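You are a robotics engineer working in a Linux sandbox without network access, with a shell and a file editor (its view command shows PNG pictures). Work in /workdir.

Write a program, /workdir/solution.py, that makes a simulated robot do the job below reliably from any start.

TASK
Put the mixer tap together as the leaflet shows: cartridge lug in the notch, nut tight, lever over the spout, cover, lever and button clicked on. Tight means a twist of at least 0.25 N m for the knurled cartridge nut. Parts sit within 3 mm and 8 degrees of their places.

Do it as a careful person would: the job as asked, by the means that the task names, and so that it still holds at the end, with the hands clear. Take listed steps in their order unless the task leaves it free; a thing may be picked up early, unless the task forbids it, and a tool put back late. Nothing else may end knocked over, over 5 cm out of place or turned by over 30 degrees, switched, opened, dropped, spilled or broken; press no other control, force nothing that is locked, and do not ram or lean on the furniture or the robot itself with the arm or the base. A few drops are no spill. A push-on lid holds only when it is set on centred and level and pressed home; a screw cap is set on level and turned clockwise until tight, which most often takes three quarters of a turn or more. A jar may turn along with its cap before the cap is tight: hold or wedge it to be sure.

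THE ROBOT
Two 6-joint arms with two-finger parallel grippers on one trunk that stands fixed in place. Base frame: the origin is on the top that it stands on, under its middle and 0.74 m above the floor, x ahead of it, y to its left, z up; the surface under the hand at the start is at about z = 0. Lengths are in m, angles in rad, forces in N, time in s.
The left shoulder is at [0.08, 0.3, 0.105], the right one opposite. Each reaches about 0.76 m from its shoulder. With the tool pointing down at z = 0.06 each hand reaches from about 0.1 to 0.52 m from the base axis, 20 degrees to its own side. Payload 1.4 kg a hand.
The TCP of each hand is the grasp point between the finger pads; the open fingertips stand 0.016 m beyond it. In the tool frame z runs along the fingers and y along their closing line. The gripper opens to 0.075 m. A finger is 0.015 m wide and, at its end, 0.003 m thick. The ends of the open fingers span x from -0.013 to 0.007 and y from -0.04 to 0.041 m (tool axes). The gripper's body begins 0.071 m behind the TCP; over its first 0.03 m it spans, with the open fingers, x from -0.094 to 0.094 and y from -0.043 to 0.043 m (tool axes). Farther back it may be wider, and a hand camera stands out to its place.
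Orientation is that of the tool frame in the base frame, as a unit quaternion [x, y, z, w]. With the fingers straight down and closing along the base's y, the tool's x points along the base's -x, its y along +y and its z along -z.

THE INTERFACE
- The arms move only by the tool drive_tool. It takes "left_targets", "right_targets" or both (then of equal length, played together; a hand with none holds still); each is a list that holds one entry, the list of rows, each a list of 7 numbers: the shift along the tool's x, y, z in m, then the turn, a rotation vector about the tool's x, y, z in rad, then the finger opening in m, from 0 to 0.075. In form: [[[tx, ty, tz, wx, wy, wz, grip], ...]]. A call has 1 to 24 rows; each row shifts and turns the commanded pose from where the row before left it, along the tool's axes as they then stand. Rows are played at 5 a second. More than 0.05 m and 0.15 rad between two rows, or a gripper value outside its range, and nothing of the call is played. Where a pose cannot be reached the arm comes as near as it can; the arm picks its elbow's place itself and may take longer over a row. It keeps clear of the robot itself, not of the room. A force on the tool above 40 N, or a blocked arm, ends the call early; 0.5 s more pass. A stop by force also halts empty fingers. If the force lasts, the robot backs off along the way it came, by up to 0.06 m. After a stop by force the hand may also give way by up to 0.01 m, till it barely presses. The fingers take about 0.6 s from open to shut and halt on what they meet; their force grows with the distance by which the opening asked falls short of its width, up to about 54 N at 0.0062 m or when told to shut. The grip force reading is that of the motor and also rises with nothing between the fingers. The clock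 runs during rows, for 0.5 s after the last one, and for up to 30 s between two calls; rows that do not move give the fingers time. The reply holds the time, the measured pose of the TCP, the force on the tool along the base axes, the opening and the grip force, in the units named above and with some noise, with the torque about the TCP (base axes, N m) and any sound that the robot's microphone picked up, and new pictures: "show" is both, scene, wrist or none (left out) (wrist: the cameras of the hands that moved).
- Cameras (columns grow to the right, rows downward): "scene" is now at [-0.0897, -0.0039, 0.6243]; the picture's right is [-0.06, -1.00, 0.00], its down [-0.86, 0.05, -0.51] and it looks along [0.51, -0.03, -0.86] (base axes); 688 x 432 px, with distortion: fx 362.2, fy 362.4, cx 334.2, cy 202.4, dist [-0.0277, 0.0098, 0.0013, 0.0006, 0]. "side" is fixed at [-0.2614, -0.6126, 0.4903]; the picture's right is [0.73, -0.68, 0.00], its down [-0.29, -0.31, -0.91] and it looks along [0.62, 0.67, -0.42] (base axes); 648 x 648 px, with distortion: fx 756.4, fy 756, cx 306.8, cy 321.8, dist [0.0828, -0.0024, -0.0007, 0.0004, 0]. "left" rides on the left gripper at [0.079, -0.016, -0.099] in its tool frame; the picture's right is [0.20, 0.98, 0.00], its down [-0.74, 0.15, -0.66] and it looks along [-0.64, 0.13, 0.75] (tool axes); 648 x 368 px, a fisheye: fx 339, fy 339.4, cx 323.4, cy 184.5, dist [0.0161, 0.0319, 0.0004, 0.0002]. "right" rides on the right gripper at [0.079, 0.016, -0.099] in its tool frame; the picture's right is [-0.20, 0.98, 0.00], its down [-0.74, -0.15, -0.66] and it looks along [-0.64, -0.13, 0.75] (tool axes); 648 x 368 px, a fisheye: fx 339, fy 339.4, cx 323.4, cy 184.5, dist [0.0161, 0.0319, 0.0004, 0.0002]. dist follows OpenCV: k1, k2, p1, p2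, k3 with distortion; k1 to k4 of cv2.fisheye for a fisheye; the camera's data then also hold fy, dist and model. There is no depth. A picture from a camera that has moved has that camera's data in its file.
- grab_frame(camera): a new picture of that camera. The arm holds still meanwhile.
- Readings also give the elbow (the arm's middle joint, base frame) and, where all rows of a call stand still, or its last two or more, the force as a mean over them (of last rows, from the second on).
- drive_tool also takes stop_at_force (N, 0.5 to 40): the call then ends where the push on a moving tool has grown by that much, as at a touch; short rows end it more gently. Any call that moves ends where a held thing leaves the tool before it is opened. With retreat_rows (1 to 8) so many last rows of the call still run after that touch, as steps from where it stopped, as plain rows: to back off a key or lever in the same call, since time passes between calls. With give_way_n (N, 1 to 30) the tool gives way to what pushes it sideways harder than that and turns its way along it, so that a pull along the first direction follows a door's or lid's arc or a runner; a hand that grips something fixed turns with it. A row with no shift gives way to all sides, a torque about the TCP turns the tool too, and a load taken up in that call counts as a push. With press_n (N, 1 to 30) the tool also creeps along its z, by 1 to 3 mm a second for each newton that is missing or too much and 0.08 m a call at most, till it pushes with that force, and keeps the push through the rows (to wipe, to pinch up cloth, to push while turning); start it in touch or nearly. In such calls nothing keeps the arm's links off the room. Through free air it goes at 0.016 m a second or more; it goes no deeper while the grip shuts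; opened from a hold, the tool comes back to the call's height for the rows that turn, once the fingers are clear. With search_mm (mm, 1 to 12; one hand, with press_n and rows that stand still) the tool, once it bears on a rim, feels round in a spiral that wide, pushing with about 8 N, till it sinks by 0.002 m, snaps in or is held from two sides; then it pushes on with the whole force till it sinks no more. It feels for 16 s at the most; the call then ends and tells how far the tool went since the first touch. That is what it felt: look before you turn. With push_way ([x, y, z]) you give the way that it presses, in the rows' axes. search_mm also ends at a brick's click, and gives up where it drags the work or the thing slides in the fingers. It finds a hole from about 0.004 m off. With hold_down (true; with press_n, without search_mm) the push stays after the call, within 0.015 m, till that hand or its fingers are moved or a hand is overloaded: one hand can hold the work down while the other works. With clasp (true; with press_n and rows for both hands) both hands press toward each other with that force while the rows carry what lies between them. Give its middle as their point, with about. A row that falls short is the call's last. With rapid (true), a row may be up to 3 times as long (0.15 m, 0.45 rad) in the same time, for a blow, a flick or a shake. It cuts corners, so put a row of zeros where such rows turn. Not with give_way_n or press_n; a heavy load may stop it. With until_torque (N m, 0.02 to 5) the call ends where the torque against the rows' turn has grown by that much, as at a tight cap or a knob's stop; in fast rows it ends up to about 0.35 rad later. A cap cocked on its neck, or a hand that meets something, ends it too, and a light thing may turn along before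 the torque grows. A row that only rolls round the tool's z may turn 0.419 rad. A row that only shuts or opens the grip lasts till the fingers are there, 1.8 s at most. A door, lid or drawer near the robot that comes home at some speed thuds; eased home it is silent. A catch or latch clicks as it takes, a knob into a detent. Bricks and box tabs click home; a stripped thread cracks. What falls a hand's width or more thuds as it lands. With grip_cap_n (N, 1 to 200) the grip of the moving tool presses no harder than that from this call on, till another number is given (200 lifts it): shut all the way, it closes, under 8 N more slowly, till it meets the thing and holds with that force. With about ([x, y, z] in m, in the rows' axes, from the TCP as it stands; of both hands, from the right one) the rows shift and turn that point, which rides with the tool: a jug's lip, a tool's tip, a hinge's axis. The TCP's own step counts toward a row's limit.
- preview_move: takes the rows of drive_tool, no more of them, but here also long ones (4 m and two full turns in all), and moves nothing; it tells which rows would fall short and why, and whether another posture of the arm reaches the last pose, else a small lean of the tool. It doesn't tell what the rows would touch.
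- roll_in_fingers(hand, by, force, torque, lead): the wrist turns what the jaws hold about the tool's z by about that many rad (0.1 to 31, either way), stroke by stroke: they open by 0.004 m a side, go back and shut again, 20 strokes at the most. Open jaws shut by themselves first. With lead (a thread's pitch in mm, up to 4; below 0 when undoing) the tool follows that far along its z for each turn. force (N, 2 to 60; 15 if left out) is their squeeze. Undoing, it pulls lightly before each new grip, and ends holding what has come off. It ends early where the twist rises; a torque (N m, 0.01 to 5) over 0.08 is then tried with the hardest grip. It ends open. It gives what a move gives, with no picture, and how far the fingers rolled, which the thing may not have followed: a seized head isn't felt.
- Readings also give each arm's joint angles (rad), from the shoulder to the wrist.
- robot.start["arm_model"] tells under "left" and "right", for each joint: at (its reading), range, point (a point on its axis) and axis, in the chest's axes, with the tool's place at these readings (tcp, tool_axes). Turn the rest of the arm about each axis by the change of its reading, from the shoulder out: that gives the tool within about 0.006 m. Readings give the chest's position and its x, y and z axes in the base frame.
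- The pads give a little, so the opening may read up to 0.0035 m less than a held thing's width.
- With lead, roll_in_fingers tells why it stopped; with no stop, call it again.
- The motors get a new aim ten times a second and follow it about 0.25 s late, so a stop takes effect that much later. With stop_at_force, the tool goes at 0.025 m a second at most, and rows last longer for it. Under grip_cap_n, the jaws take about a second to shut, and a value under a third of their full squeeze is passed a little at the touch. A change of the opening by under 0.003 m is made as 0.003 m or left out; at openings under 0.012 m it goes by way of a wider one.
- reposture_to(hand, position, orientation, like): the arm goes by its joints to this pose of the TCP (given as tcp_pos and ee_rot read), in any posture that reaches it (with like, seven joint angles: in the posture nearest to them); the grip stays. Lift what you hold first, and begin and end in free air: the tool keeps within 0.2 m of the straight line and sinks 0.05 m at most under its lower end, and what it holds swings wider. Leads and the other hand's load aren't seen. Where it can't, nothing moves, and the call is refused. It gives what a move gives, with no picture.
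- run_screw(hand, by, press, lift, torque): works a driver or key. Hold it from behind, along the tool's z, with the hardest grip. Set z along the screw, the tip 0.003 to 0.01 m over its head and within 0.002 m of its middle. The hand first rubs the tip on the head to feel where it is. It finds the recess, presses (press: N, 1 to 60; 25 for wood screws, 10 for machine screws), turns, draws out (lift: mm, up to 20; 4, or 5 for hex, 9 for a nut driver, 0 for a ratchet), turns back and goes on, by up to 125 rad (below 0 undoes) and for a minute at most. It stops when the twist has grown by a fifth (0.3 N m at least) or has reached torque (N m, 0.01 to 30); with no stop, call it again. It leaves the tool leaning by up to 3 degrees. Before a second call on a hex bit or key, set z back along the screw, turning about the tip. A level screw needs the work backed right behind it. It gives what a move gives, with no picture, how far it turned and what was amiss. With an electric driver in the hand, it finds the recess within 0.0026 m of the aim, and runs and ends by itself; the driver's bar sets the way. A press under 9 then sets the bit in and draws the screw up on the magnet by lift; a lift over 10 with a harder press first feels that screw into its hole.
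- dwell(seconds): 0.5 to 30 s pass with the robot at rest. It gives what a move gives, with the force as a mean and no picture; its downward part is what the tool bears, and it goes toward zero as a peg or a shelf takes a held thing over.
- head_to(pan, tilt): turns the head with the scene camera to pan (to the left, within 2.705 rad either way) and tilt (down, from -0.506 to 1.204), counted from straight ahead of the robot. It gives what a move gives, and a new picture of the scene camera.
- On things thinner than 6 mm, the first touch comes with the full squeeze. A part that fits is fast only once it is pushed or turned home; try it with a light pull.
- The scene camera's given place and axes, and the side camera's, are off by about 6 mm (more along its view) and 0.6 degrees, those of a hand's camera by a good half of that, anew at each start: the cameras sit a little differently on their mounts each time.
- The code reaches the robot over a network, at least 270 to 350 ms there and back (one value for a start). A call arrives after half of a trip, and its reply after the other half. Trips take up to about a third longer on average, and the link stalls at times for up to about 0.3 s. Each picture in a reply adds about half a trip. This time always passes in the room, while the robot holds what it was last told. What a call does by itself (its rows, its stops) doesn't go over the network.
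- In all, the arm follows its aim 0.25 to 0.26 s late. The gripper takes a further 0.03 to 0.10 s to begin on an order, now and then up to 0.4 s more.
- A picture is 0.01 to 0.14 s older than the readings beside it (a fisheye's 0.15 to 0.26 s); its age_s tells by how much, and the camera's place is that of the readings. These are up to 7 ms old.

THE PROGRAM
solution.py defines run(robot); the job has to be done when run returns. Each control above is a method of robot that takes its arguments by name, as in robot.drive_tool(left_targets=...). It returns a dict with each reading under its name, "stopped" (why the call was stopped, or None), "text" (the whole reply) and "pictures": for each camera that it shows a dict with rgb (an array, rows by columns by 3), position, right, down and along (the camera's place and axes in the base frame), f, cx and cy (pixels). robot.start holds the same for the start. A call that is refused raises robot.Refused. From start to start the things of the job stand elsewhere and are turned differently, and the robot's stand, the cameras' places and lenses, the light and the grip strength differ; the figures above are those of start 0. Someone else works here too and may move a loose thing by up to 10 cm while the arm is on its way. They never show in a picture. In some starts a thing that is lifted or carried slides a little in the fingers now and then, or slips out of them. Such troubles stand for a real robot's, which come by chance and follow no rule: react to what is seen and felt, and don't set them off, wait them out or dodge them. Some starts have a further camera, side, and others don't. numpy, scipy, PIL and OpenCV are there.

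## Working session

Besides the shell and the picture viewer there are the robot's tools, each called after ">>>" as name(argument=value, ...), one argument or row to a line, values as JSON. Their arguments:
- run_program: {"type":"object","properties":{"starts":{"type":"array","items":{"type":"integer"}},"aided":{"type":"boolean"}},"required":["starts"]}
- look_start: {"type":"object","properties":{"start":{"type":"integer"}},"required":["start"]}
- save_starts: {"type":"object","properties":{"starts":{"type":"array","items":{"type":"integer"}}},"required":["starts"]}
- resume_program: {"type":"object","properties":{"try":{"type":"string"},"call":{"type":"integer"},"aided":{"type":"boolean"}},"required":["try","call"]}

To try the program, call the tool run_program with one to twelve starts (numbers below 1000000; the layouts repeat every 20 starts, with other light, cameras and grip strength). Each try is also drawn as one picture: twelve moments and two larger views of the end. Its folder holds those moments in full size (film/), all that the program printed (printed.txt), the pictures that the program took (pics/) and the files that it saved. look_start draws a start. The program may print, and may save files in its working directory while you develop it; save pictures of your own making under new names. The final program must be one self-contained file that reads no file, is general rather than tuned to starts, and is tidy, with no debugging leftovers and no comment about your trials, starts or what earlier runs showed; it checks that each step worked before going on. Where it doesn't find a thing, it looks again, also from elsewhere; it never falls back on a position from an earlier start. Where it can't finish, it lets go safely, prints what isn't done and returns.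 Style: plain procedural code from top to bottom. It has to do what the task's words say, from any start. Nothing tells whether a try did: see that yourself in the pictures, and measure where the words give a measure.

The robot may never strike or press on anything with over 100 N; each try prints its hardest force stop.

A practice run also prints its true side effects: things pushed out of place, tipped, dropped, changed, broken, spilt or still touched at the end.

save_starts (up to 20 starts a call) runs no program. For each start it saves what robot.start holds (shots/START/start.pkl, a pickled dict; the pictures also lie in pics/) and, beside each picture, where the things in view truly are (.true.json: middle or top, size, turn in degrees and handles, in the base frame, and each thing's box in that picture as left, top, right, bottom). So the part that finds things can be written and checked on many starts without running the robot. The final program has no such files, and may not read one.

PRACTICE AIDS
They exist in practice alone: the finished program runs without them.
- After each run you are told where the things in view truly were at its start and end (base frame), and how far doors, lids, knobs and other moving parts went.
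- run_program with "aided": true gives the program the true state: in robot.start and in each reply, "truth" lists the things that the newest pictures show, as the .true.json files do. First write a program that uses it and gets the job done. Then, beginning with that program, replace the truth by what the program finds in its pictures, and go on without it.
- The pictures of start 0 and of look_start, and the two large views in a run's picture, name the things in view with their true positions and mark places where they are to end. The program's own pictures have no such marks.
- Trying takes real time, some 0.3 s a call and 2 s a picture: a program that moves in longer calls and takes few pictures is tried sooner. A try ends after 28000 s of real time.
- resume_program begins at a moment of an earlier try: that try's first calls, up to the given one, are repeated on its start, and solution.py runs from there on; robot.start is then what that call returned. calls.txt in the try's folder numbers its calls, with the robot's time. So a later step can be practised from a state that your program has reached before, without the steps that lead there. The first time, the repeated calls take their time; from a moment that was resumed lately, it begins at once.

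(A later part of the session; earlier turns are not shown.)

```bash
cd /workdir; cat src/c_filter.py src/d_vision.py
```

```text
# ---------------------------------------------------------------- what is believed about the poses
# Each frame has six slots in one covariance. A hand's slots are joint errors: a fixed zero error, and a play
# that changes as the arm moves. The joints also yield to the arm's weight, and the first one has backlash.

FRAMES = [hand + kind for hand in HANDS for kind in ("", " zero", " shoulder", " camera", " fingers")]
FRAMES += ["scene camera", *SHAPES]
SLOTS = {name: slice(6 * i, 6 * i + 6) for i, name in enumerate(FRAMES)}
COVARIANCE = np.zeros((6 * len(FRAMES), 6 * len(FRAMES)))
JOINT_ERROR = {hand + kind: np.zeros(6) for hand in HANDS for kind in ("", " zero")}
ZERO_ERROR = np.array([0.5, 0.5, 0.7, 3.5, 1.4, 2.2]) * DEG
PLAY = np.array([0.09, 0.12, 0.07, 0.12, 0.08, 0.08]) * DEG
YIELD = np.array([0, 1.0, 0, 2.8, 3.2, 0]) * DEG  # for each metre that the TCP stands out from the joint
BACKLASH = 0.13 * DEG
NOWHERE = shift(z=10)  # the pose of a thing that has not been found
LOST_AT = {name: [] for name in THINGS}


def spread(across, up, lean, yaw):
    """A covariance from standard deviations in millimetres and degrees."""
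    return np.diag(np.array([across * MM, across * MM, up * MM, lean * DEG, lean * DEG, yaw * DEG]) ** 2)


def joint_error(hand):
    return JOINT_ERROR[hand] + JOINT_ERROR[hand + " zero"]


def yielding(hand, q):
    return -YIELD * point_jacobian(hand, q)[2]


def true_joints(hand):
    return NOW[hand + " joints"] + NOW[hand + " yield"] + NOW[hand + " slack"] * np.eye(6)[0] + joint_error(hand)


def pose(name):
    if name is None:
        return np.eye(4)
    return tool_at(name, true_joints(name)) if name in HANDS else pose(PARENT[name]) @ LOCAL[name]


def relative(name, other):
    return inv(pose(other)) @ pose(name)


def leverage(name):
    """How the errors in all slots move a frame, in the base's axes."""
    G = np.zeros((6, len(COVARIANCE)))
    while name is not None and name not in HANDS:
        G[:, SLOTS[name]] = adjoint(pose(name))
        name = PARENT[name]
    if name is not None:
        G[:, SLOTS[name]] = G[:, SLOTS[name + " zero"]] = jacobian(name, true_joints(name))
        G[:, SLOTS[name + " shoulder"]] = adjoint(LOCAL[name + " shoulder"])
    return G


def relative_leverage(name, other):
    return adjoint(inv(pose(name))) @ (leverage(name) - leverage(other))


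def doubt(name, other):
    """The covariance of a frame's pose against another's, in its own axes."""
    G = relative_leverage(name, other)
    return G @ COVARIANCE @ G.T


def believe(name, parent, local, covariance):
    """Starts the belief about a frame afresh."""
    PARENT[name], LOCAL[name] = parent, local
    COVARIANCE[SLOTS[name]] = COVARIANCE[:, SLOTS[name]] = 0
    loosen(name, covariance)


def loosen(name, covariance):
    COVARIANCE[SLOTS[name], SLOTS[name]] += covariance


def missing(name):
    return pose(name)[2, 3] > 1


def lose(name):
    """Gives up the belief about a thing, but for the place near which to seek it."""
    LOST_AT[name].append(pose(name)[:3, 3])
    believe(name, None, NOWHERE, 0)


def remember():
    return dict(PARENT), dict(LOCAL), COVARIANCE.copy()


def recall(beliefs):
    PARENT.update(beliefs[0])
    LOCAL.update(beliefs[1])
    COVARIANCE[:] = beliefs[2]


def rehang(name, parent):
    """Hangs a frame on another parent, just where it is."""
    change = np.eye(len(COVARIANCE))
    change[SLOTS[name]] = relative_leverage(name, parent)
    COVARIANCE[:] = change @ COVARIANCE @ change.T
    PARENT[name], LOCAL[name] = parent, relative(name, parent)


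def learn(G, prior, found, information):
    """Takes in that a pose with this leverage and prior covariance was found this far from the belief."""
    gain = np.linalg.solve(prior, G @ COVARIANCE).T
    step = gain @ found
    COVARIANCE[:] -= gain @ (prior - np.linalg.inv(np.linalg.inv(prior) + information)) @ gain.T
    COVARIANCE[:] = (COVARIANCE + COVARIANCE.T) / 2
    for name in LOCAL:
        LOCAL[name] = LOCAL[name] @ nudge(step[SLOTS[name]])
    for name in JOINT_ERROR:
        JOINT_ERROR[name] += step[SLOTS[name]]


def take_reply(reply):
    """Notes the readings of a reply; the farther an arm has gone, the less is known of its play."""
    NOW["reply"] = reply
    for hand, side in zip(HANDS, (-1, 1)):
        a = reply[hand + "_joint angles"]
        q = np.array([side * a[0], a[1], a[3], a[4], side * (np.pi / 2 - a[5]), -side * a[6]])
        q += np.linalg.lstsq(np.vstack([point_jacobian(hand, q), 0.3 * np.eye(6)]),
                             np.r_[reply[hand + "_tcp_pos"] - read_pose(hand, q)[:3, 3], np.zeros(6)], rcond=None)[0]
        moved = q - NOW.get(hand + " joints", q)
        NOW[hand + " slack"] = np.clip(NOW.get(hand + " slack", 0) - moved[0], -BACKLASH, BACKLASH)
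        NOW[hand + " yield"] = yielding(hand, q + joint_error(hand))
        keep = np.exp(-np.abs(moved).max() / 0.6 - 0.2 * np.minimum(np.abs(moved) / (0.4 * DEG), 1))
        JOINT_ERROR[hand] *= keep
        COVARIANCE[SLOTS[hand]] *= keep[:, None]
        COVARIANCE[:, SLOTS[hand]] *= keep
        loosen(hand, np.diag((1 - keep ** 2) * PLAY ** 2))
        NOW[hand + " joints"], NOW[hand + " opening"] = q, reply[hand + "_gripper_width"]
        SHAPES[hand + " fingers"] = finger_shape(NOW[hand + " opening"])


def camera_frame(picture):
    u, _, v = np.linalg.svd(np.c_[picture["right"], picture["down"], picture["along"]])
    T = shift(*picture["position"])
    T[:3, :3] = u @ v
    return T


def place_scene_camera(picture):
    believe("scene camera", None, camera_frame(picture), spread(5, 8, 0.6, 0.6))


def begin(robot):
    """Sets up the beliefs about the robot. At the start the errors in the joints turn the tool but hardly shift it."""
    NOW["robot"] = robot
    pictures = robot.start["pictures"]
    place_scene_camera(pictures["scene"])
    for name in (*THINGS, "rod stand"):
        believe(name, None, NOWHERE, 0)
    for hand in HANDS:
        believe(hand + " shoulder", None, SHOULDER[hand] @ shift(z=-0.0055) @ turn(1, -1.16 * DEG), spread(1.2, 1.2, 0.2, 0.2))
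    take_reply(robot.start)
    for hand in HANDS:
        q, effect = NOW[hand + " joints"], np.zeros((len(COVARIANCE), 6))
        effect[SLOTS[hand + " zero"]] = np.diag(ZERO_ERROR)
        effect[SLOTS[hand + " shoulder"]][:3] = -point_jacobian(hand, q) * ZERO_ERROR
        COVARIANCE[:] += effect @ effect.T
        loosen(hand, np.diag(PLAY ** 2))
        believe(hand + " camera", hand, inv(read_pose(hand, q)) @ camera_frame(pictures[hand]), spread(2.5, 6, 0.3, 0.3))
        believe(hand + " fingers", hand, np.eye(4), spread(0, 0, 0, 0))
        NOW[hand + " aim"], NOW[hand + " grip"] = q, NOW[hand + " opening"]
        NOW[hand + " views"], NOW[hand + " barred"] = [q], []


# ---------------------------------------------------------------- fitting the shapes to pictures

FOUND = 0.55  # the share of its edges that a thing has to show


def project(picture, points):
    """Pixels of points given in the camera's axes."""
    k = picture["dist"]
    x, y, z = np.moveaxis(points, -1, 0)
    r = np.hypot(x, y) + 1e-9
    if picture["model"] == "fisheye":
        t = np.minimum(np.arctan2(r, z), 1.6)
        t2 = t * t
        scale = t * (1 + t2 * (k[0] + t2 * (k[1] + t2 * (k[2] + t2 * k[3])))) / r
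        u, v = x * scale, y * scale
    else:
        x, y = x / np.maximum(z, r / 2), y / np.maximum(z, r / 2)
        r2 = x * x + y * y
        scale = 1 + r2 * (k[0] + r2 * (k[1] + r2 * k[4]))
        u = x * scale + 2 * k[2] * x * y + k[3] * (r2 + 2 * x * x)
        v = y * scale + 2 * k[3] * x * y + k[2] * (r2 + 2 * y * y)
    return np.stack([u * picture["f"] + picture["cx"], v * picture["fy"] + picture["cy"]], -1)


def inside(picture, pixels, border=4):
    height, width = picture["rgb"].shape[:2]
    return np.all((pixels > border) & (pixels < [width - 1 - border, height - 1 - border]), -1)


def colours(picture, pixels, blur):
    if blur not in picture:
        picture[blur] = cv2.GaussianBlur(picture["rgb"].astype(np.float32), (0, 0), blur)
    return cv2.remap(picture[blur], pixels.astype(np.float32), None, cv2.INTER_LINEAR, borderMode=cv2.BORDER_REPLICATE)


def unhidden(camera, name, points, eye=None):
    """Which of these points no other thing and no arm hides from the camera, where it is or from another place."""
    eye = pose(camera)[:3, 3] if eye is None else eye
    clear = np.ones(len(points), bool)
    for other in SHAPES:
        if other != name and other not in TRAYS and not missing(other):
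            T = inv(pose(other))
            clear &= ~hidden(SHAPES[other], put(T, points), put(T, eye), -0.5 * MM)
    for hand in HANDS:
        if camera != hand + " camera":
            balls = arm_balls(hand, true_joints(hand), 0)[:ARM_BALLS]
            way, to = eye - points, balls[:, None, :3] - points
            along = (np.sum(to * way, 2) / np.sum(way * way, 1)).clip(0, 1)
            clear &= np.all(np.linalg.norm(to - along[..., None] * way, axis=2) > balls[:, 3:], 0)
    return clear


def visible_edges(picture, camera, name, seen):
    """The edge points of a shape that show if it has the pose `seen` in the camera's axes."""
    eye = inv(seen)[:3, 3]
    rows = outline(SHAPES[name], eye)
    rows = rows[inside(picture, project(picture, put(seen, rows[:, :3])))]
    if "fingers" not in name:
        rows = rows[~hidden(SHAPES[name], rows[:, :3], eye)]
    return rows[unhidden(camera, name, put(pose(camera) @ seen, rows[:, :3]))]


def edge_pixels(picture, views, d):
    """For views (pose, edge points) moved by d: the pixels, their outward normals, how they move with d, and tints."""
    out = []
    for i, (seen, rows) in enumerate(views):
        seen = seen @ nudge(d[6 * i:6 * i + 6])
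        pixels = project(picture, put(seen, rows[:, :3]))
        step = np.stack([project(picture, put(seen, rows[:, :3] + 1e-5 * e)) - pixels for e in np.eye(3)], 2) / 1e-5
        normals = np.einsum("nij,nj->ni", step, rows[:, 3:6])[:, ::-1] * [1, -1]
        normals /= np.linalg.norm(normals, axis=1, keepdims=True) + 1e-9
        normals *= np.where(np.einsum("ni,nij,nj->n", normals, step, rows[:, 6:9]) < 0, -1, 1)[:, None]
        slope = np.zeros((len(rows), 2, len(d)))
        slope[..., 6 * i:6 * i + 6] = np.concatenate([step, np.cross(rows[:, None, :3], step)], 2)
        out.append((pixels, normals, slope, rows[:, 10:]))
    return [np.concatenate(parts) for parts in zip(*out)]


def tint_agrees(inner, outer, tint):
    change = np.sum(np.log((inner + 12) / (outer + 12)) * tint, -1)
    return np.where(tint.any(-1), (change / 0.12).clip(0, 1), 1)


def edge_strength(picture, pixels, normals, tint, width):
    """How well the picture shows an edge at these pixels, give or take the width."""
    inner, outer = (colours(picture, pixels + s * width * normals, width / 2) for s in (-1, 1))
    contrast = np.sum((inner - outer) ** 2, -1) / ((inner + outer).mean(-1) / 2 + 40) ** 2
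    return contrast / (contrast + 0.06) * tint_agrees(inner, outer, tint)


def probe(picture, pixels, normals, tint, reach):
    """The edges that the picture shows along each normal: their offsets and their strengths."""
    steps = np.arange(-reach - 3, reach + 3.1, 0.5)
    lines = pixels[:, None] + steps[:, None] * normals[:, None]
    profile = sum(colours(picture, lines + t * (normals[:, ::-1] * [1, -1])[:, None], 0.7) for t in (-1.2, 0, 1.2)) / 3
    slope = np.linalg.norm(profile[:, 2:] - profile[:, :-2], axis=2)
    a, b, c = slope[:, 4:-6], slope[:, 5:-5], slope[:, 6:-4]
    contrast = (b / (profile[:, 6:-6].mean(2) + 40)) ** 2
    strength = np.where((b > a) & (b >= c), contrast / (contrast + 0.01), 0)
    offsets = steps[6:-6] + 0.25 * np.clip((c - a) / (2 * b - a - c + 1e-6), -1, 1)
    return offsets, strength * tint_agrees(profile[:, 1:-11], profile[:, 11:-1], tint[:, None])


def refine(picture, views, prior, d, widths):
    """Moves views onto the nearest edges. Gives a score, the move, the edges' information and which were found."""
    stiffness = np.linalg.inv(prior)
    pixels, normals, slope, tint = edge_pixels(picture, views, d)
    offsets, strength = probe(picture, pixels, normals, tint, int(2 * widths[0] + 2))
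    J, step = np.einsum("ni,nij->nj", normals, slope), np.zeros(len(d))
    for width in np.repeat(widths, 3):
        near = strength * np.exp(-0.5 * ((offsets - (J @ step)[:, None]) / width) ** 2)
        total = near.sum(1) + 1e-12
        weight = total / (total + 0.15) / (2 * width ** 2)
        information = J.T @ (J * weight[:, None])
        step = np.linalg.solve(information + stiffness, J.T @ (weight * np.sum(near * offsets, 1) / total) - stiffness @ d)
    d = d + step
    return np.log1p(total / 0.15).sum() - 0.7 * d @ stiffness @ d, d, information, total / (total + 0.15)


def likely_moves(picture, views, prior, count=6):
    """Draws moves of the views from their prior and keeps those that best meet the picture's edges."""
    found = edge_pixels(picture, views, np.zeros(len(prior)))
    pixels, normals, slope, tint = (part[::len(part) // 160 + 1] for part in found)
    root = np.linalg.cholesky(prior)
    _, sizes, ways = np.linalg.svd((slope @ root).reshape(-1, len(prior)) / np.sqrt(len(pixels)), full_matrices=False)
    root, sizes = root @ ways[sizes > 0.2].T, sizes[sizes > 0.2]
    slope = (slope @ root).reshape(2 * len(pixels), -1).T
    draws, reach = np.zeros((1, len(sizes))), 1.6 * sizes.max(initial=0)
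    while reach > 1.2:
        width = float(np.clip(np.round(reach / 3), 2, 5))
        scatter = np.minimum(reach / sizes, 1.6) * RANDOM.uniform(0.5, 1.2, (1000, 1))
        draws = np.vstack([draws, draws[np.arange(1000) % len(draws)] + RANDOM.normal(0, scatter)])
        moved = pixels + (draws @ slope).reshape(len(draws), -1, 2)
        score = edge_strength(picture, moved, normals, tint, width).sum(1) - 1.5 * np.linalg.norm(draws, axis=1)
        kept = []
        for i in np.argsort(-score)[:150]:
            if len(kept) < 20 and np.all(np.linalg.norm((draws[kept] - draws[i]) * sizes, axis=1) > width):
                kept.append(i)
        draws, reach = draws[kept], min(reach / 2, 5.0)
    return [np.zeros(len(prior))] + list(draws[:count] @ root.T)


def match(picture, camera, names):
    """Fits things to a picture together. Gives how well each of their edge points was found, and what that teaches."""
    views = {name: (relative(name, camera), visible_edges(picture, camera, name, relative(name, camera)))
             for name in names if not missing(name)}
    names = [name for name in views if len(views[name][1]) >= 12]
    if not names:
        return {}, None
    views = [views[name] for name in names]
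    G = np.vstack([relative_leverage(name, camera) for name in names])
    prior = G @ COVARIANCE @ G.T + np.kron(np.eye(len(names)), spread(0.2, 0.2, 0.15, 0.15))
    tries = [refine(picture, views, prior, d, (2.0, 1.3)) for d in likely_moves(picture, views, prior)]
    d = max(tries, key=lambda result: result[0])[1]
    for widths in ((1.3, 1.0), (0.8,)):
        views = [(seen, visible_edges(picture, camera, name, seen @ nudge(move)))
                 for name, (seen, _), move in zip(names, views, d.reshape(-1, 6))]
        if not any(len(rows) for _, rows in views):
            return {}, None
        _, d, information, found = refine(picture, views, prior, d, widths)
    return dict(zip(names, np.split(found, np.cumsum([len(rows) for _, rows in views])))), (G, prior, d, information)


def share(found):
    return np.sum(found) / (len(found) + 1)


def fit(picture, camera, names):
    """Learns from those of the things that show where they are believed to be. Gives the edge points found of each."""
    found, lesson = match(picture, camera, names)
    worst = min(found, key=lambda name: share(found[name]), default=None)
    if worst and share(found[worst]) < FOUND:
        return {**found, **fit(picture, camera, [name for name in found if name != worst])}
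    if lesson:
        learn(*lesson)
    return found


# ---------------------------------------------------------------- searching

def floor_at(places):
    """The height of the table, tray or slab under each of these places."""
    height = np.zeros(len(places))
    for name, top in zip((*TRAYS, "tap"), (TRAY_FLOOR, TRAY_FLOOR, SLAB_TOP)):
        planes, local = SHAPES[name]["blocks"][0], put(inv(pose(name)), places[:, :3] * [1, 1, 0] + [0, 0, 0.002])
        height[(local @ planes[:, :3].T + planes[:, 3]).max(1) < 0] = top
    return height


def showing(name, eye):
    rows = outline(SHAPES[name], eye)
    return rows[~hidden(SHAPES[name], rows[:, :3], eye)]


def placed(points, places):
    """The points, turned and shifted to each of the places (x, y, z, yaw)."""
    return points @ Rotation.from_euler("z", places[:, 3:]).as_matrix().transpose(0, 2, 1) + places[:, None, :3]


def place_scores(picture, camera, name, rest, places, count, width):
    """How well so many edge points meet the picture, for a thing that rests at each of the places."""
    toward, into = pose(camera)[:3, 3] - places[:, :3], inv(pose(camera))
    away, scores = np.linalg.norm(toward, axis=1), np.zeros(len(places))
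    sides = np.round(np.c_[wrap(np.arctan2(toward[:, 1], toward[:, 0]) - places[:, 3]), np.arcsin(toward[:, 2] / away)] / 0.35)
    for side in np.unique(sides, axis=0):
        alike = np.flatnonzero(np.all(sides == side, 1))
        eye = inv(rest) @ turn(2, side[0] * 0.35) @ turn(1, -side[1] * 0.35) @ shift(np.median(away[alike]))
        rows = showing(name, eye[:3, 3])
        rows = rows[np.linspace(0, len(rows) - 1, min(count, len(rows))).astype(int)]
        for batch in np.array_split(alike, len(alike) // 4000 + 1):
            pixels, along, out = (project(picture, put(into, placed(put(rest, rows[:, :3] + step), places[batch])))
                                  for step in (0, MM * rows[:, 3:6], MM * rows[:, 6:9]))
            normals = (along - pixels)[..., ::-1] * [1, -1]
            normals *= np.where(np.sum(normals * (out - pixels), 2, keepdims=True) < 0, -1, 1)
            normals /= np.linalg.norm(normals, axis=2, keepdims=True) + 1e-9
            scores[batch] = np.mean(edge_strength(picture, pixels, normals, rows[:, 10:], width) * inside(picture, pixels), 1)
    return scores


def painted(picture, camera, name, rest, places):
    """Whether the picture shows a part's colour where the part would be, for each of the places."""
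    if name not in PAINT or not len(places):
        return np.ones(len(places), bool)
    radius, height, colour, leeway = PAINT[name]
    points = placed(put(rest, ring(radius, height)[::2, :3]), places)
    seen = np.log(colours(picture, project(picture, put(inv(pose(camera)), points)), 0.7) + 12)
    return np.linalg.norm(np.median(seen[..., ::2] - seen[..., 1:2], 1) - colour, axis=1) < leeway


def search_area(name):
    """The ranges of x and y in which a thing is sought: a tray on its side of the robot, the rest before the leaflet."""
    if name in TRAYS:
        return (0.12, 0.6), (0, 0.55) if name == "left tray" else (-0.55, 0)
    x, y = NOW["leaflet"]
    return (0.07, x), (y - 0.45, y + 0.45)


def candidates(picture, camera, name, rest):
    """The poses at which a thing, resting in this way, best meets the picture."""
    pitch, turns = (4 if name in PARTS else 12) * MM, name not in PARTS or name in KEYED or lying(rest)
    places = np.stack(np.meshgrid(*(np.arange(*ends, pitch) for ends in search_area(name)), 0, 0), -1).reshape(-1, 4)
    places = places[inside(picture, project(picture, put(inv(pose(camera)), places[:, :3])))]
    if name in PARTS and len(places):
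        places[:, 2] = floor_at(places)
        places = places[np.linalg.norm(places[:, :3] - pose(camera)[:3, 3], axis=1) < 0.42]
        for other in ("tap", *PARTS):
            places = places[distance(SHAPES[other], put(inv(pose(other)), places[:, :3] + [0, 0, 0.008])) > 0.004]
        places = places[unhidden(camera, name, places[:, :3] + [0, 0, 0.012])]
    toward = pose(camera)[:2, 3] - places[:, :2]
    places[:, 3] = np.arctan2(toward[:, 1], toward[:, 0])
    places = [places + [0, 0, 0, 0.35 * i] for i in range(18 if turns else 1)]
    places = np.vstack([some[painted(picture, camera, name, rest, some)] for some in places])
    if not len(places):
        return []
    size = picture["f"] * pitch / np.median(np.linalg.norm(places[:, :3] - pose(camera)[:3, 3], axis=1))
    for step, count, keep in ((1, 24, 150), (0.5, 60, 30), (0.25, 150, 5)):
        if step < 1:
            scatter = step * np.array([pitch, pitch, 0, 0.35 * turns])
            places = np.repeat(places, 30, 0) + RANDOM.normal(0, scatter, (30 * len(places), 4))
        scores = place_scores(picture, camera, name, rest, places, count, float(np.clip(np.round(0.7 * size * step), 2, 7)))
        kept = []
        for i in np.argsort(-scores)[:3000]:
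            apart = np.c_[(places[kept, :2] - places[i, :2]) / pitch, wrap(places[kept, 3] - places[i, 3]) / 0.35]
            if len(kept) < keep and np.all(np.linalg.norm(apart, axis=1) > 0.6 / step):
                kept.append(i)
        places = places[kept]
    return [upright(*place) @ rest for place in places]


def suppose(name, T, across):
    """Believes a thing to lie, to perch on the tap or to stand (the rod in its stand) at a pose. Gives what is there."""
    if lying(T):
        A = adjoint(inv(T) @ shift(*T[:3, 3]))
        believe(name, None, T, A @ spread(across, 3, 4, 6) @ A.T)
    elif T[2, 3] > 1.5 * SLAB_TOP:
        believe(name, "tap", inv(pose("tap")) @ T, spread(2, 3, 7, 10))
    else:
        names = [name, "rod stand"] if name == "rod" else [name]
        for each in names:
            believe(each, None, T, spread(across, 0.3, 0.2, 6))
        return names
    return [name]


def search(picture, camera, name):
    """Seeks a missing thing all over a picture.

    A part has to show more clearly in an unlikely place, and where it was believed to be in vain before.
    """
    def near_loss(T):
        return any(np.linalg.norm(T[:2, 3] - place[:2]) < 0.12 for place in LOST_AT[name])

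    beliefs, best, poses = remember(), (0, None), candidates(picture, camera, name, np.eye(4))
    if name in PARTS and name not in ("lever", "rod") and LOST_AT[name]:
        poses += candidates(picture, camera, name, on_its_side(name))
    if name in PARTS and near_loss(pose("tap")):
        poses += [pose("tap") @ seat(name, height) for height in np.arange(SEAT[name], RIM[name] + 0.002, 0.005)]
    for T in poses:
        likely = name not in PARTS or near_loss(T) or floor_at(T[None, :3, 3])[0] == TRAY_FLOOR
        in_vain = sum(np.linalg.norm(T[:3, 3] - place) < 0.02 for place in LOST_AT[name][1:])
        names = suppose(name, T, 3)
        found = np.hstack([[], *match(picture, camera, names)[0].values()])
        whole = sum(len(showing(each, relative(camera, each)[:3, 3])) for each in names)
        worth = np.sum(found - 0.45) / whole - (0.16 if likely else 0.25) - 0.02 * in_vain - 0.03 * lying(T)
        best = (worth, T) if worth > best[0] else best
        recall(beliefs)
    if best[1] is not None and share(fit(picture, camera, suppose(name, best[1], 40)).get(name, [])) < FOUND:
        recall(beliefs)


def track(picture, camera, name):
    """Fits a held part, which may have slid between the pads."""
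    loosen(name, spread(0.2, 0.2, 0.3, 0.3))
    beliefs, firm = remember(), match(picture, camera, [name])[0].get(name, [])
    A = adjoint(inv(LOCAL[name]))
    loosen(name, A @ np.diag(np.array([3 * MM, 0.5 * MM, 4 * MM, 1 * DEG, 8 * DEG, 2 * DEG]) ** 2) @ A.T)
    if share(match(picture, camera, [name])[0].get(name, [])) < share(firm) + 0.08:
        recall(beliefs)
    return fit(picture, camera, [name])


def photograph(camera):
    return NOW["robot"].grab_frame(camera=camera)["pictures"][camera]


def look(camera, needed=None, picture=None):
    """Learns from all that a picture shows, notes what is gone from its place and seeks what is missing.

    The thing that is needed has to show. Parts are too small for the scene camera to find.
    """
    picture, camera = picture or photograph(camera), camera + " camera"
    found = fit(picture, camera, [name for name in THINGS if PARENT[name] not in HANDS])
    for name in PARTS:
        if PARENT[name] in HANDS and camera != "scene camera":
            found.update(track(picture, camera, name))
    gone = []
    for name in THINGS:
        if PARENT[name] is None and not missing(name):
            edges = np.hstack([[], *(found[each] for each in found if name in (each, PARENT[each]))])
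            in_view = len(edges) > 0.5 * len(showing(name, relative(camera, name)[:3, 3]))
            if share(edges) < (0.5 if name == needed else 0.35 * in_view):
                gone.append(name)
    for name in gone:
        lose(name)
    for name in filter(missing, TRAYS):
        search(picture, camera, name)
    if not any(map(missing, TRAYS)):
        NOW["leaflet"] = (pose(TRAYS[0]) + pose(TRAYS[1]))[:2, 3] / 2 + [0.147, 0]
    if "leaflet" in NOW and missing("tap"):
        search(picture, camera, "tap")
    if camera != "scene camera" and not missing("tap"):
        for name in filter(missing, PARTS):
            search(picture, camera, name)
    if needed in gone:
        raise Trouble(f"the {needed} is not where it was")
    return found
```

```bash
cd /workdir; cat src/e_motion.py src/f_plan.py
```

```text
# ---------------------------------------------------------------- keeping clear

LINK_BALLS = np.array([[0, 0, 0, -70, 60], [0, 0, 0, 0, 62]] + [[1, 0, 0, z, 46] for z in (60, 110, 160, 210, 264)]
                      + [[2, 20, 0, 45, 48]] + [[2, x, 0, 60, 36] for x in (75, 120, 165, 205)]
                      + [[3, 0, 0, 0, 42], [3, 0, 0, -70, 42], [3, 45, 0, -70, 36], [5, 0, 0, -45, 38],
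                         [6, 79, 0, -99, 26]])  # link, place, radius
ARM_BALLS = len(LINK_BALLS)
BODY_BALLS = np.array([[x, y, -90, 26] for x in (-70, -40, -5) for y in (-22, 22)] + [[40, 0, -108, 20]])
FINGER_BALLS = np.array([[1, 1, 11, 5], [-3, 2, 0, 8], [-14, 3, -12, 10], [-2, 3, -16, 10], [-6, 8, -38, 14],
                         [-34, 6, -38, 16], [-6, 11, -60, 16], [-44, 10, -60, 18], [-76, 11, -62, 18]])
POLE = np.array([[0.03 - 0.2 * z, 0, z, 0.065 if z < 0.1 else 0.04] for z in np.arange(0.02, 0.62, 0.05)])
FOOT_PLATES = np.array([[0.07, y + aside, 0.04, 0.055] for y in (-0.3, 0.3) for aside in (-0.08, 0, 0.08)])


def other_hand(hand):
    return HANDS[hand == "left"]


def held_by(hand):
    return next((name for name in PARTS if PARENT[name] == hand), None)


def load_balls(name):
    """Balls that fill a part, in its own axes."""
    balls = [[0, 0, z, outer] for _, _, outer, z0, z1 in SHAPES[name]["tubes"]
             for z in np.linspace(min(z0 + outer / 2, z1), max(z1 - outer / 2, z0), 2)]
    return np.array(balls + [[x * MM, 0, 19 * MM, 11 * MM] for x in (35, 55, 76) if name == "lever"])


def arm_balls(hand, q, opening, load=None):
    frames = links(hand, q)
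    balls = [np.r_[put(frames[link], np.array(rest[:3]) * MM), rest[3] * MM] for link, *rest in LINK_BALLS.tolist()]
    fingers = FINGER_BALLS * MM + [0, opening / 2, 0, 0]
    own = np.vstack([BODY_BALLS * MM, fingers, fingers * [1, -1, 1, 1]])
    if load:
        carried = load_balls(load[0])
        own = np.vstack([own, np.c_[put(load[1], carried[:, :3]), carried[:, 3]]])
    return np.vstack([balls, np.c_[put(frames[6], own[:, :3]), own[:, 3]]])


def load_of(hand):
    name = held_by(hand)
    return name and (name, LOCAL[name])


def gap(some, others):
    return (np.linalg.norm(some[:, None, :3] - others[:, :3], axis=2) - some[:, 3:] - others[:, 3]).min()


def surroundings(hand, skip=(), alone=False):
    """What an arm has to keep clear of: the things that no hand holds, the robot's trunk and the other arm."""
    things = [(SHAPES[name], inv(pose(name))) for name in ("tap", "rod stand", *PARTS)
              if name not in skip and PARENT[name] not in HANDS]
    other = other_hand(hand)
    balls = arm_balls(other, true_joints(other), NOW[other + " opening"], load_of(other))
    return things, np.vstack([POLE, FOOT_PLATES, balls[:2] if alone else balls + [0, 0, 0, 0.03]])


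def safe_floor():
    """The height that the hands keep above: that of the tallest thing whose place is not known."""
    return 0.1 if missing("tap") or missing("rod stand") else 0.06 if any(map(missing, PARTS)) else TRAY_FLOOR


def clearance(hand, q, opening, around, load=None, floor=0.0):
    """The room between an arm and: the floor (for all but the fingertips, a tray's rim), the robot, the postures that
    the robot would not take, the leaflet that leans back behind the trays, and each thing."""
    balls = arm_balls(hand, q, opening, load)
    moving, radius = balls[5:, :3], balls[5:, 3]
    rim = 0.013 * (np.linalg.norm(moving - tool_at(hand, q)[:3, 3], axis=1) > 0.04 + opening / 4)
    x, y = NOW.get("leaflet", (1, 0))
    before = (x + 0.7 * moving[:, 2] - moving[:, 0]) / np.hypot(1, 0.7)
    beside = np.maximum(np.abs(moving[:, 1] - y) - 0.215, moving[:, 2] - 0.27)
    return np.array([(moving[:, 2] - radius - rim).min() - floor, gap(balls[5:], around[1]), gap(balls[14:], balls[:6]) - 0.018,
                     min((0.3 * np.abs(q - barred).max() - 0.04 for barred in NOW[hand + " barred"]), default=1),
                     (np.maximum(before, beside) - radius).min(),
                     *((distance(model, put(T, moving)) - radius).min() for model, T in around[0])])


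def route(hand, goal, room=0.025):
    """Joint waypoints to a goal. Near either end the room may be as small as it is there."""
    start, around, floor = true_joints(hand), surroundings(hand), safe_floor()
    opening = max(NOW[hand + " opening"], NOW[hand + " grip"])

    def free(q):
        return clearance(hand, q, opening, around, load_of(hand), floor)

    def needed(q):
        return np.minimum(room, np.minimum(*(there + 0.04 * np.abs(q - end).max() for end, there in ends)))

    def open_way(a, b):
        way = np.linspace(a, b, int(np.abs(a - b).max() / 0.05) + 2)
        return all(np.all(free(q) > needed(q)) for q in RANDOM.permutation(way))

    ends = [(q, free(q) - 0.002) for q in (start, goal)]
    if open_way(start, goal):
        return [goal]
    for size in (0.15, 0.3, 0.5, 0.8):
        lift = [0, -size / 2, -size / 2, 0, 0, 0]
        ways = [[np.clip(q + lift + RANDOM.normal(0, size / 2, 6), LOWEST + 0.1, HIGHEST - 0.1) for q in middles]
                for middles in ([(start + goal) / 2], [start], [goal], [start, goal]) for _ in range(30)]
        for way in sorted(ways, key=lambda w: np.linalg.norm(np.diff([start, *w, goal], axis=0), axis=1).sum()):
            if all(map(open_way, [start] + way, way + [goal])):
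                return way + [goal]
    raise Trouble(f"the {hand} arm finds no free way")


# ---------------------------------------------------------------- moving
# The joints stick: they trail their aim by DRAG, and a short kick of the aim beyond BREAKAWAY makes them creep.
# Both grow with the lever of the arm's weight.

DRAG = np.array([0.45, 1.0, 0.9, 0.95, 0.95, 1.05]) * DEG
SAG = np.array([0, 0.25, 0.1, 0, 0, 0]) * DEG
BREAKAWAY = {hand: np.array([[1.05, 2.1, 1.8, 1.8, 1.55, 1.4], [0.9, 1.9, 1.45, 1.25, 1.55, 1.45]]) * DEG for hand in HANDS}


def extra_lever(hand, q):
    """How much farther than usual the TCP stands out from each joint."""
    return np.minimum(-point_jacobian(hand, q)[2] - [0, 0.33, 0.28, 0.04, 0, 0], 0.13)


def drag(hand, q):
    return np.maximum(DRAG + extra_lever(hand, q) * [0, 3.3 * DEG, 0, 0, 0, 0], 0.4 * DEG)


def steps_to(hand, q):
    """The steps of the tool, each short enough for a row, that take the arm's aim to these joint readings."""
    here, goal = tool_at(hand, NOW[hand + " aim"]), tool_at(hand, q)
    d = twist(inv(here) @ goal)
    count = int(max(np.linalg.norm(d[:3]) / 0.048, np.linalg.norm(d[3:]) / 0.145)) + 1
    way = [between(here, goal, i / count) for i in range(count + 1)]
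    return [twist(inv(a) @ b).tolist() for a, b in zip(way, way[1:])]


def play(hand, aims, grip=None, **options):
    """Leads the arm's aim through these joint readings, at least one row for each."""
    NOW[hand + " grip"] = grip = float(np.clip(NOW[hand + " grip"] if grip is None else grip, 0, 0.075))
    rows = []
    for q in np.clip(aims, LOWEST, HIGHEST):
        rows += [[*step, grip] for step in steps_to(hand, q)]
        NOW[hand + " aim"] = q
    for first in range(0, len(rows), 24):
        reply = NOW["robot"].drive_tool(**{hand + "_targets": [rows[first:first + 24]]}, **options)
        take_reply(reply)
        name, fell_short = held_by(hand), "out of reach" in reply["text"]
        if "snap" in reply["text"]:
            NOW["clicked"] = name
        if fell_short:
            NOW[hand + " barred"].append(true_joints(hand))
        if fell_short or reply["stopped"]:
            NOW[hand + " aim"], NOW[hand + " stopped"] = NOW[hand + " joints"], True
            if name:
                take_reply(NOW["robot"].dwell(seconds=1.5))
        if name and NOW[hand + " opening"] < WIDTH[name] - 0.006:
            lose(name)
            raise Trouble(f"the {name} slipped out of the fingers")
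        if fell_short or reply["stopped"]:
            raise Trouble(f"the {hand} arm was stopped ({reply['stopped'] or 'out of reach'})")


def restate_aim(hand):
    """After a stop the arm's aim is only roughly known, so it is set anew once the hand is in free air."""
    NOW[hand + " aim"] = np.clip(rest(hand), LOWEST + 0.02, HIGHEST - 0.02)
    T = read_pose(hand, NOW[hand + " aim"])
    try:
        take_reply(NOW["robot"].reposture_to(hand=hand, position=T[:3, 3].tolist(), like=NOW["reply"][hand + "_joint angles"],
                                             orientation=Rotation.from_matrix(T[:3, :3]).as_quat().tolist()))
    except NOW["robot"].Refused:
        pass


def rest(hand):
    """The aim at which the joints stay where they are."""
    return NOW[hand + " joints"] - SAG


def set_grip(hand, opening, **options):
    play(hand, [NOW[hand + " aim"]] * 2, opening, **options)


def aim_for(hand, q):
    """The aim that brings a joint without friction to these true angles."""
    return q - yielding(hand, q) - joint_error(hand) - SAG


def follow(hand, path, grip=None):
    """Moves through true joint angles, with the aim so far ahead as the joints drag. Where the arm then stands tells
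    where its aim really is."""
    if np.isnan(path).any():
        raise Trouble(f"the {hand} arm cannot reach there")
    way = np.clip(np.diff([true_joints(hand), *path], axis=0) / (0.15 * DEG), -1, 1)
    aims = np.array([aim_for(hand, q) for q in path]) + way * BACKLASH * np.eye(6)[0]
    leads = aims + way * drag(hand, path[-1])
    play(hand, [*leads, leads[-1], aims[-1]], grip)
    miss = np.clip(rest(hand) - aims[-1], -0.75 * DEG, 0.75 * DEG) * np.abs(way[-1])
    NOW[hand + " aim"] = NOW[hand + " aim"] + 0.22 * miss


def travel(hand, goal, grip=None, room=0.025):
    """Goes to true joint angles by a free way."""
    if joint_room(goal) < -0.1:
        raise Trouble(f"the {hand} arm cannot reach there")
    if NOW.pop(hand + " stopped", False):
        restate_aim(hand)
    path, a = [], true_joints(hand)
    for b in route(hand, goal, room):
        for count in range(1, 80):
            way = np.linspace(a, b, count + 1)
            steps = np.array([twist(inv(tool_at(hand, p)) @ tool_at(hand, q)) for p, q in zip(way, way[1:])])
            if np.linalg.norm(steps[:, :3], axis=1).max() < 0.036 and np.linalg.norm(steps[:, 3:], axis=1).max() < 0.11:
                break
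        path, a = path + list(way[1:]), b
    if len(path) > 1:
        path.insert(-1, 0.3 * path[-2] + 0.7 * path[-1])
    follow(hand, path, grip)


def glide(hand, goal, step=0.008):
    """Moves the tool along a straight line."""
    start = pose(hand)
    d = twist(inv(start) @ goal)
    count = int(max(np.linalg.norm(d[:3]) / step, np.linalg.norm(d[3:]) / 0.06)) + 1
    follow(hand, [joints_near(hand, between(start, goal, (i + 1) / count)) for i in range(count)])


def kick(hand, wanted):
    """Makes the joints creep by these small angles, and learns how hard each has to be kicked."""
    before, way = NOW[hand + " joints"], np.sign(wanted) * (np.abs(wanted) > 0.04 * DEG)
    wanted *= min(1, 0.9 * DEG / np.abs(wanted).max())
    wanted[0] += abs(way[0]) * NOW[hand + " slack"] + way[0] * BACKLASH
    entry = (way > 0).astype(int), np.arange(6)
    needed = BREAKAWAY[hand][entry] + extra_lever(hand, before) * ([0, 5, 3, 5, 0, 0] - 3 * way) * DEG
    lead = way * np.maximum(needed, 0.5 * DEG) + np.abs(way) * wanted / 0.6
    for joint in np.argsort(np.abs(wanted))[:-1]:
        if len(steps_to(hand, rest(hand) + lead)) > 1:
            lead[joint] = way[joint] = wanted[joint] = 0
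    play(hand, [rest(hand) + lead, rest(hand) + wanted])
    short = way * (wanted - NOW[hand + " joints"] + before)
    BREAKAWAY[hand][entry] = np.clip(BREAKAWAY[hand][entry] + np.clip(0.5 * short, -0.3 * DEG, 0.12 * DEG), DRAG, 3.2 * DRAG)


def settle(hand, goal, within, rounds, point=np.eye(4)):
    """Creeps until a frame that rides on the tool has the goal pose, minding its place more than its turn.

    Gives how far it then is from there, in the base's axes.
    """
    for _ in range(rounds):
        here = pose(hand) @ point
        scale = np.array([1, 1, 0.7, 0.05, 0.05, 0.05])
        miss = twist(inv(here) @ goal) * scale
        if np.linalg.norm(miss) < within:
            break
        J = scale[:, None] * (adjoint(inv(here)) @ jacobian(hand, true_joints(hand)))
        cost = np.diag([0.02, 0.02, 0.02, 0.008, 0.008, 0.004]) * min(1, 1.5 * MM / np.linalg.norm(miss))
        kick(hand, np.linalg.solve(J.T @ J + cost ** 2, J.T @ miss))
    return (pose(hand) @ point - goal)[:3, 3]


STIFFNESS = np.array([70, 80, 80, 15, 15, 15])  # N m for each radian by which a joint lags its aim


def bear(hand, tools, spot, force, hold=2, **options):
    """Leads the tool through these poses while it pushes down at a spot with this force."""
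    path = np.array([joints_for(hand, tool) for tool in tools])
    way = np.clip(np.diff(path, axis=0, prepend=path[:1]) / (0.15 * DEG), -1, 1)
    load = np.r_[0, 0, -force, -force * spot[1], force * spot[0], 0]
    aims = [aim_for(hand, q) + jacobian(hand, q).T @ load / STIFFNESS for q in path]
    play(hand, [*(aims + way * 0.85 * DRAG)] + aims[-1:] * hold, **options)


# ---------------------------------------------------------------- choosing grips and views

def by_part(*values, unit=MM):
    return {name: np.multiply(value, unit) for name, value in zip(PARTS, values)}


#                  seal, cartridge, nut, cover, lever, button, rod
TIPS = by_part(5.5, 29, 8, 12, 7, 3, 82)  # the height of the fingertips on the part
WIDTH = by_part(34.5, 24.2, 50.4, 57.2, 42, 19, 13.4)  # its width there
SQUEEZE = by_part(25, 40, 25, 200, 200, 200, 200, unit=1)  # the most that the fingers press on it, in newtons
RIM = by_part(112, 112, 154, 154, 154, 169, 72)  # the height on the tap at which its foot meets the first rim
RELEASE = by_part(108.5, 96, 107.5, 100, 138, 163, 58)  # that at which it is let go
SEAT = by_part(84, 96, 108, 100, 138, 163, 35)  # that at which it comes to rest
TUBE = -44 * MM
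PARKED = {hand: np.array([side * 0.35, -0.1, 1.1, 1.35, 0, 0]) for hand, side in zip(HANDS, (1, -1))}


def seat(name, height):
    """The pose on the tap of a part whose foot is at this height."""
    return shift(TUBE if name == "rod" else 0, 0, height)


def grip_frame(name, yaw, lean):
    """The pose of a leaning tool in the axes of the part that it holds."""
    height = TIPS[name] + 0.005 * np.cos(lean) + max(0.0055 * np.sin(lean) + 0.001, -0.009 * np.sin(lean))
    return upright(0, 0, height, yaw) @ turn(1, -lean) @ DOWN @ shift(-0.002, 0, -0.010)


def open_for(name, play_room):
    return min(WIDTH[name] + play_room, 0.075)


def ease(hand, tool, rise, opening, around):
    """How comfortably an arm holds a pose and rises from it: above 0 where it has room to spare."""
    joints = [joints_for(hand, shift(z=z) @ tool) for z in (0, rise)]
    room = (min(map(joint_room, joints)) - 0.07) / 0.23
    if room < -0.3:
        return -1.0
    free = (min(clearance(hand, q, opening, around, floor=-0.005).min() for q in joints) - 0.002) / 0.01
    low, high = sorted((min(room, 1), min(free, 1)))
    return low * (1 + 0.3 * max(high, 0))


def ease_to_take(hand, name, tool, around):
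    return ease(hand, tool, 0.045, open_for(name, 0.026), around)


def best_goal(hand, name, grip, goals, around):
    """The ease and the one of these poses at which a hand with this grip best lets a part go."""
    rises = [RIM[name] + 0.015 - goal[2, 3] if goal[2, 3] > 0.03 else 0.045 for goal in goals]
    eases = [ease(hand, goal @ grip, rise, open_for(name, 0.01), around) for goal, rise in zip(goals, rises)]
    return max(zip(eases, goals), key=lambda option: option[0], default=(-1.0, None))


def turned_every_way(T):
    return [T @ turn(2, yaw * DEG) for yaw in range(0, 360, 10)]


def goals_on_tap(name):
    T = pose("tap") @ seat(name, RELEASE[name])
    return [T] if name in KEYED else turned_every_way(T)


def grips(name, place):
    """The leans and grips for a part that has this pose. One that lies is taken slantwise from its top end, the
    fingertips clear of the floor, so that the hand can turn it upright."""
    if not lying(place):
        return [(lean, grip_frame(name, yaw, lean)) for lean in np.arange(10, 56, 5) * DEG
                for yaw in np.arange(0, 360, 10) * DEG if name != "lever" or abs(np.sin(yaw)) < 0.55]
    down, lift = np.arctan2(-place[2, 1], -place[2, 0]), inv(place) @ shift(z=max(0.011 - WIDTH[name] / 2, 0)) @ place
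    return [(s * lean, lift @ grip_frame(name, down + np.pi * (s < 0), s * lean)) for lean in np.arange(45, 86, 5) * DEG for s in (-1, 1)]


def choose_grip(name, place, goals):
    """The worth, hand and grip that do best for bringing a part from a pose to one of the goals."""
    best = 0, None, None
    for hand in HANDS:
        around, put_ease = surroundings(hand, skip=(name,), alone=True), {}
        for lean, grip in grips(name, place):
            take_ease = ease_to_take(hand, name, place @ grip, around)
            if take_ease > 0:
                if lean not in put_ease or name in KEYED:
                    put_ease[lean] = best_goal(hand, name, grip, goals, around)[0]
                worth = min(take_ease, put_ease[lean]) + 0.1 * max(take_ease, put_ease[lean]) + 1.5 - abs(lean)
                if put_ease[lean] > 0 and worth > best[0]:
                    best = worth, hand, grip
    return best


def free_spots(name):
    """For each tray, the place on it with the most room for a part; for the rod, its stand."""
    if name == "rod":
        return [pose("rod stand")]
    spots = []
    for tray in TRAYS:
        grid = put(pose(tray), np.array([(x, y, 15) for x in (-50, -25, 0, 25, 50) for y in (-30, 0, 30)]) * MM)
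        room = np.min([distance(model, put(T, grid)) for model, T in surroundings("left", skip=(name,))[0]], 0)
        best = np.argmax(np.minimum(room, 0.11) - 0.2 * np.linalg.norm(grid - pose(tray)[:3, 3], axis=1))
        spots.append(shift(*grid[best, :2], TRAY_FLOOR))
    return spots


def standing_places(name):
    return [T for spot in free_spots(name) for T in turned_every_way(spot)]


def stopovers(name):
    """Poses on the trays from which a part can well be brought to the tap."""
    places = [spot @ turn(2, yaw * DEG) for spot in free_spots(name) for yaw in range(0, 360, 30 if name in KEYED else 360)]
    worths = [choose_grip(name, place, goals_on_tap(name))[0] for place in places]
    places = [place for place, worth in zip(places, worths) if worth > 0.75 * max(worths)]
    return places if name in KEYED else [T for place in places for T in turned_every_way(place)]


def viewing_joints(hand, spot, away, worth):
    """Joint angles at which a hand's camera sees a spot past its fingers, from about this far away.

    Among the poses with room around them it takes the one of most worth(way, q), `way` pointing to the camera.
    Where the spot is too near the arm's foot, the camera is aimed beyond it.
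    """
    around, floor = surroundings(hand), safe_floor()
    for beyond in (0, 0.05, 0.1):
        draws, options = RANDOM.uniform((-np.pi, 0.15, -1.5, 0.9, 0.05), (np.pi, 1.4, 1.5, 1.5, 0.3), (5000, 5)), []
        for bearing, height, roll, far, aside in draws:
            toward = shift(beyond) @ upright(*spot, bearing) @ turn(1, np.pi / 2 + height) @ turn(2, np.pi / 2 + roll)
            q = joints_for(hand, toward @ shift(z=-far * away) @ turn(0, -aside) @ inv(LOCAL[hand + " camera"]))
            if joint_room(q) > 0.1:
                options.append((worth(-toward[:3, 2], q) - far, q))
        for _, q in sorted(options, key=lambda option: -option[0]):
            if clearance(hand, q, 0.075, around, floor=floor).min() > 0.03:
                return q
    raise Trouble(f"the {hand} hand finds no viewpoint")
```

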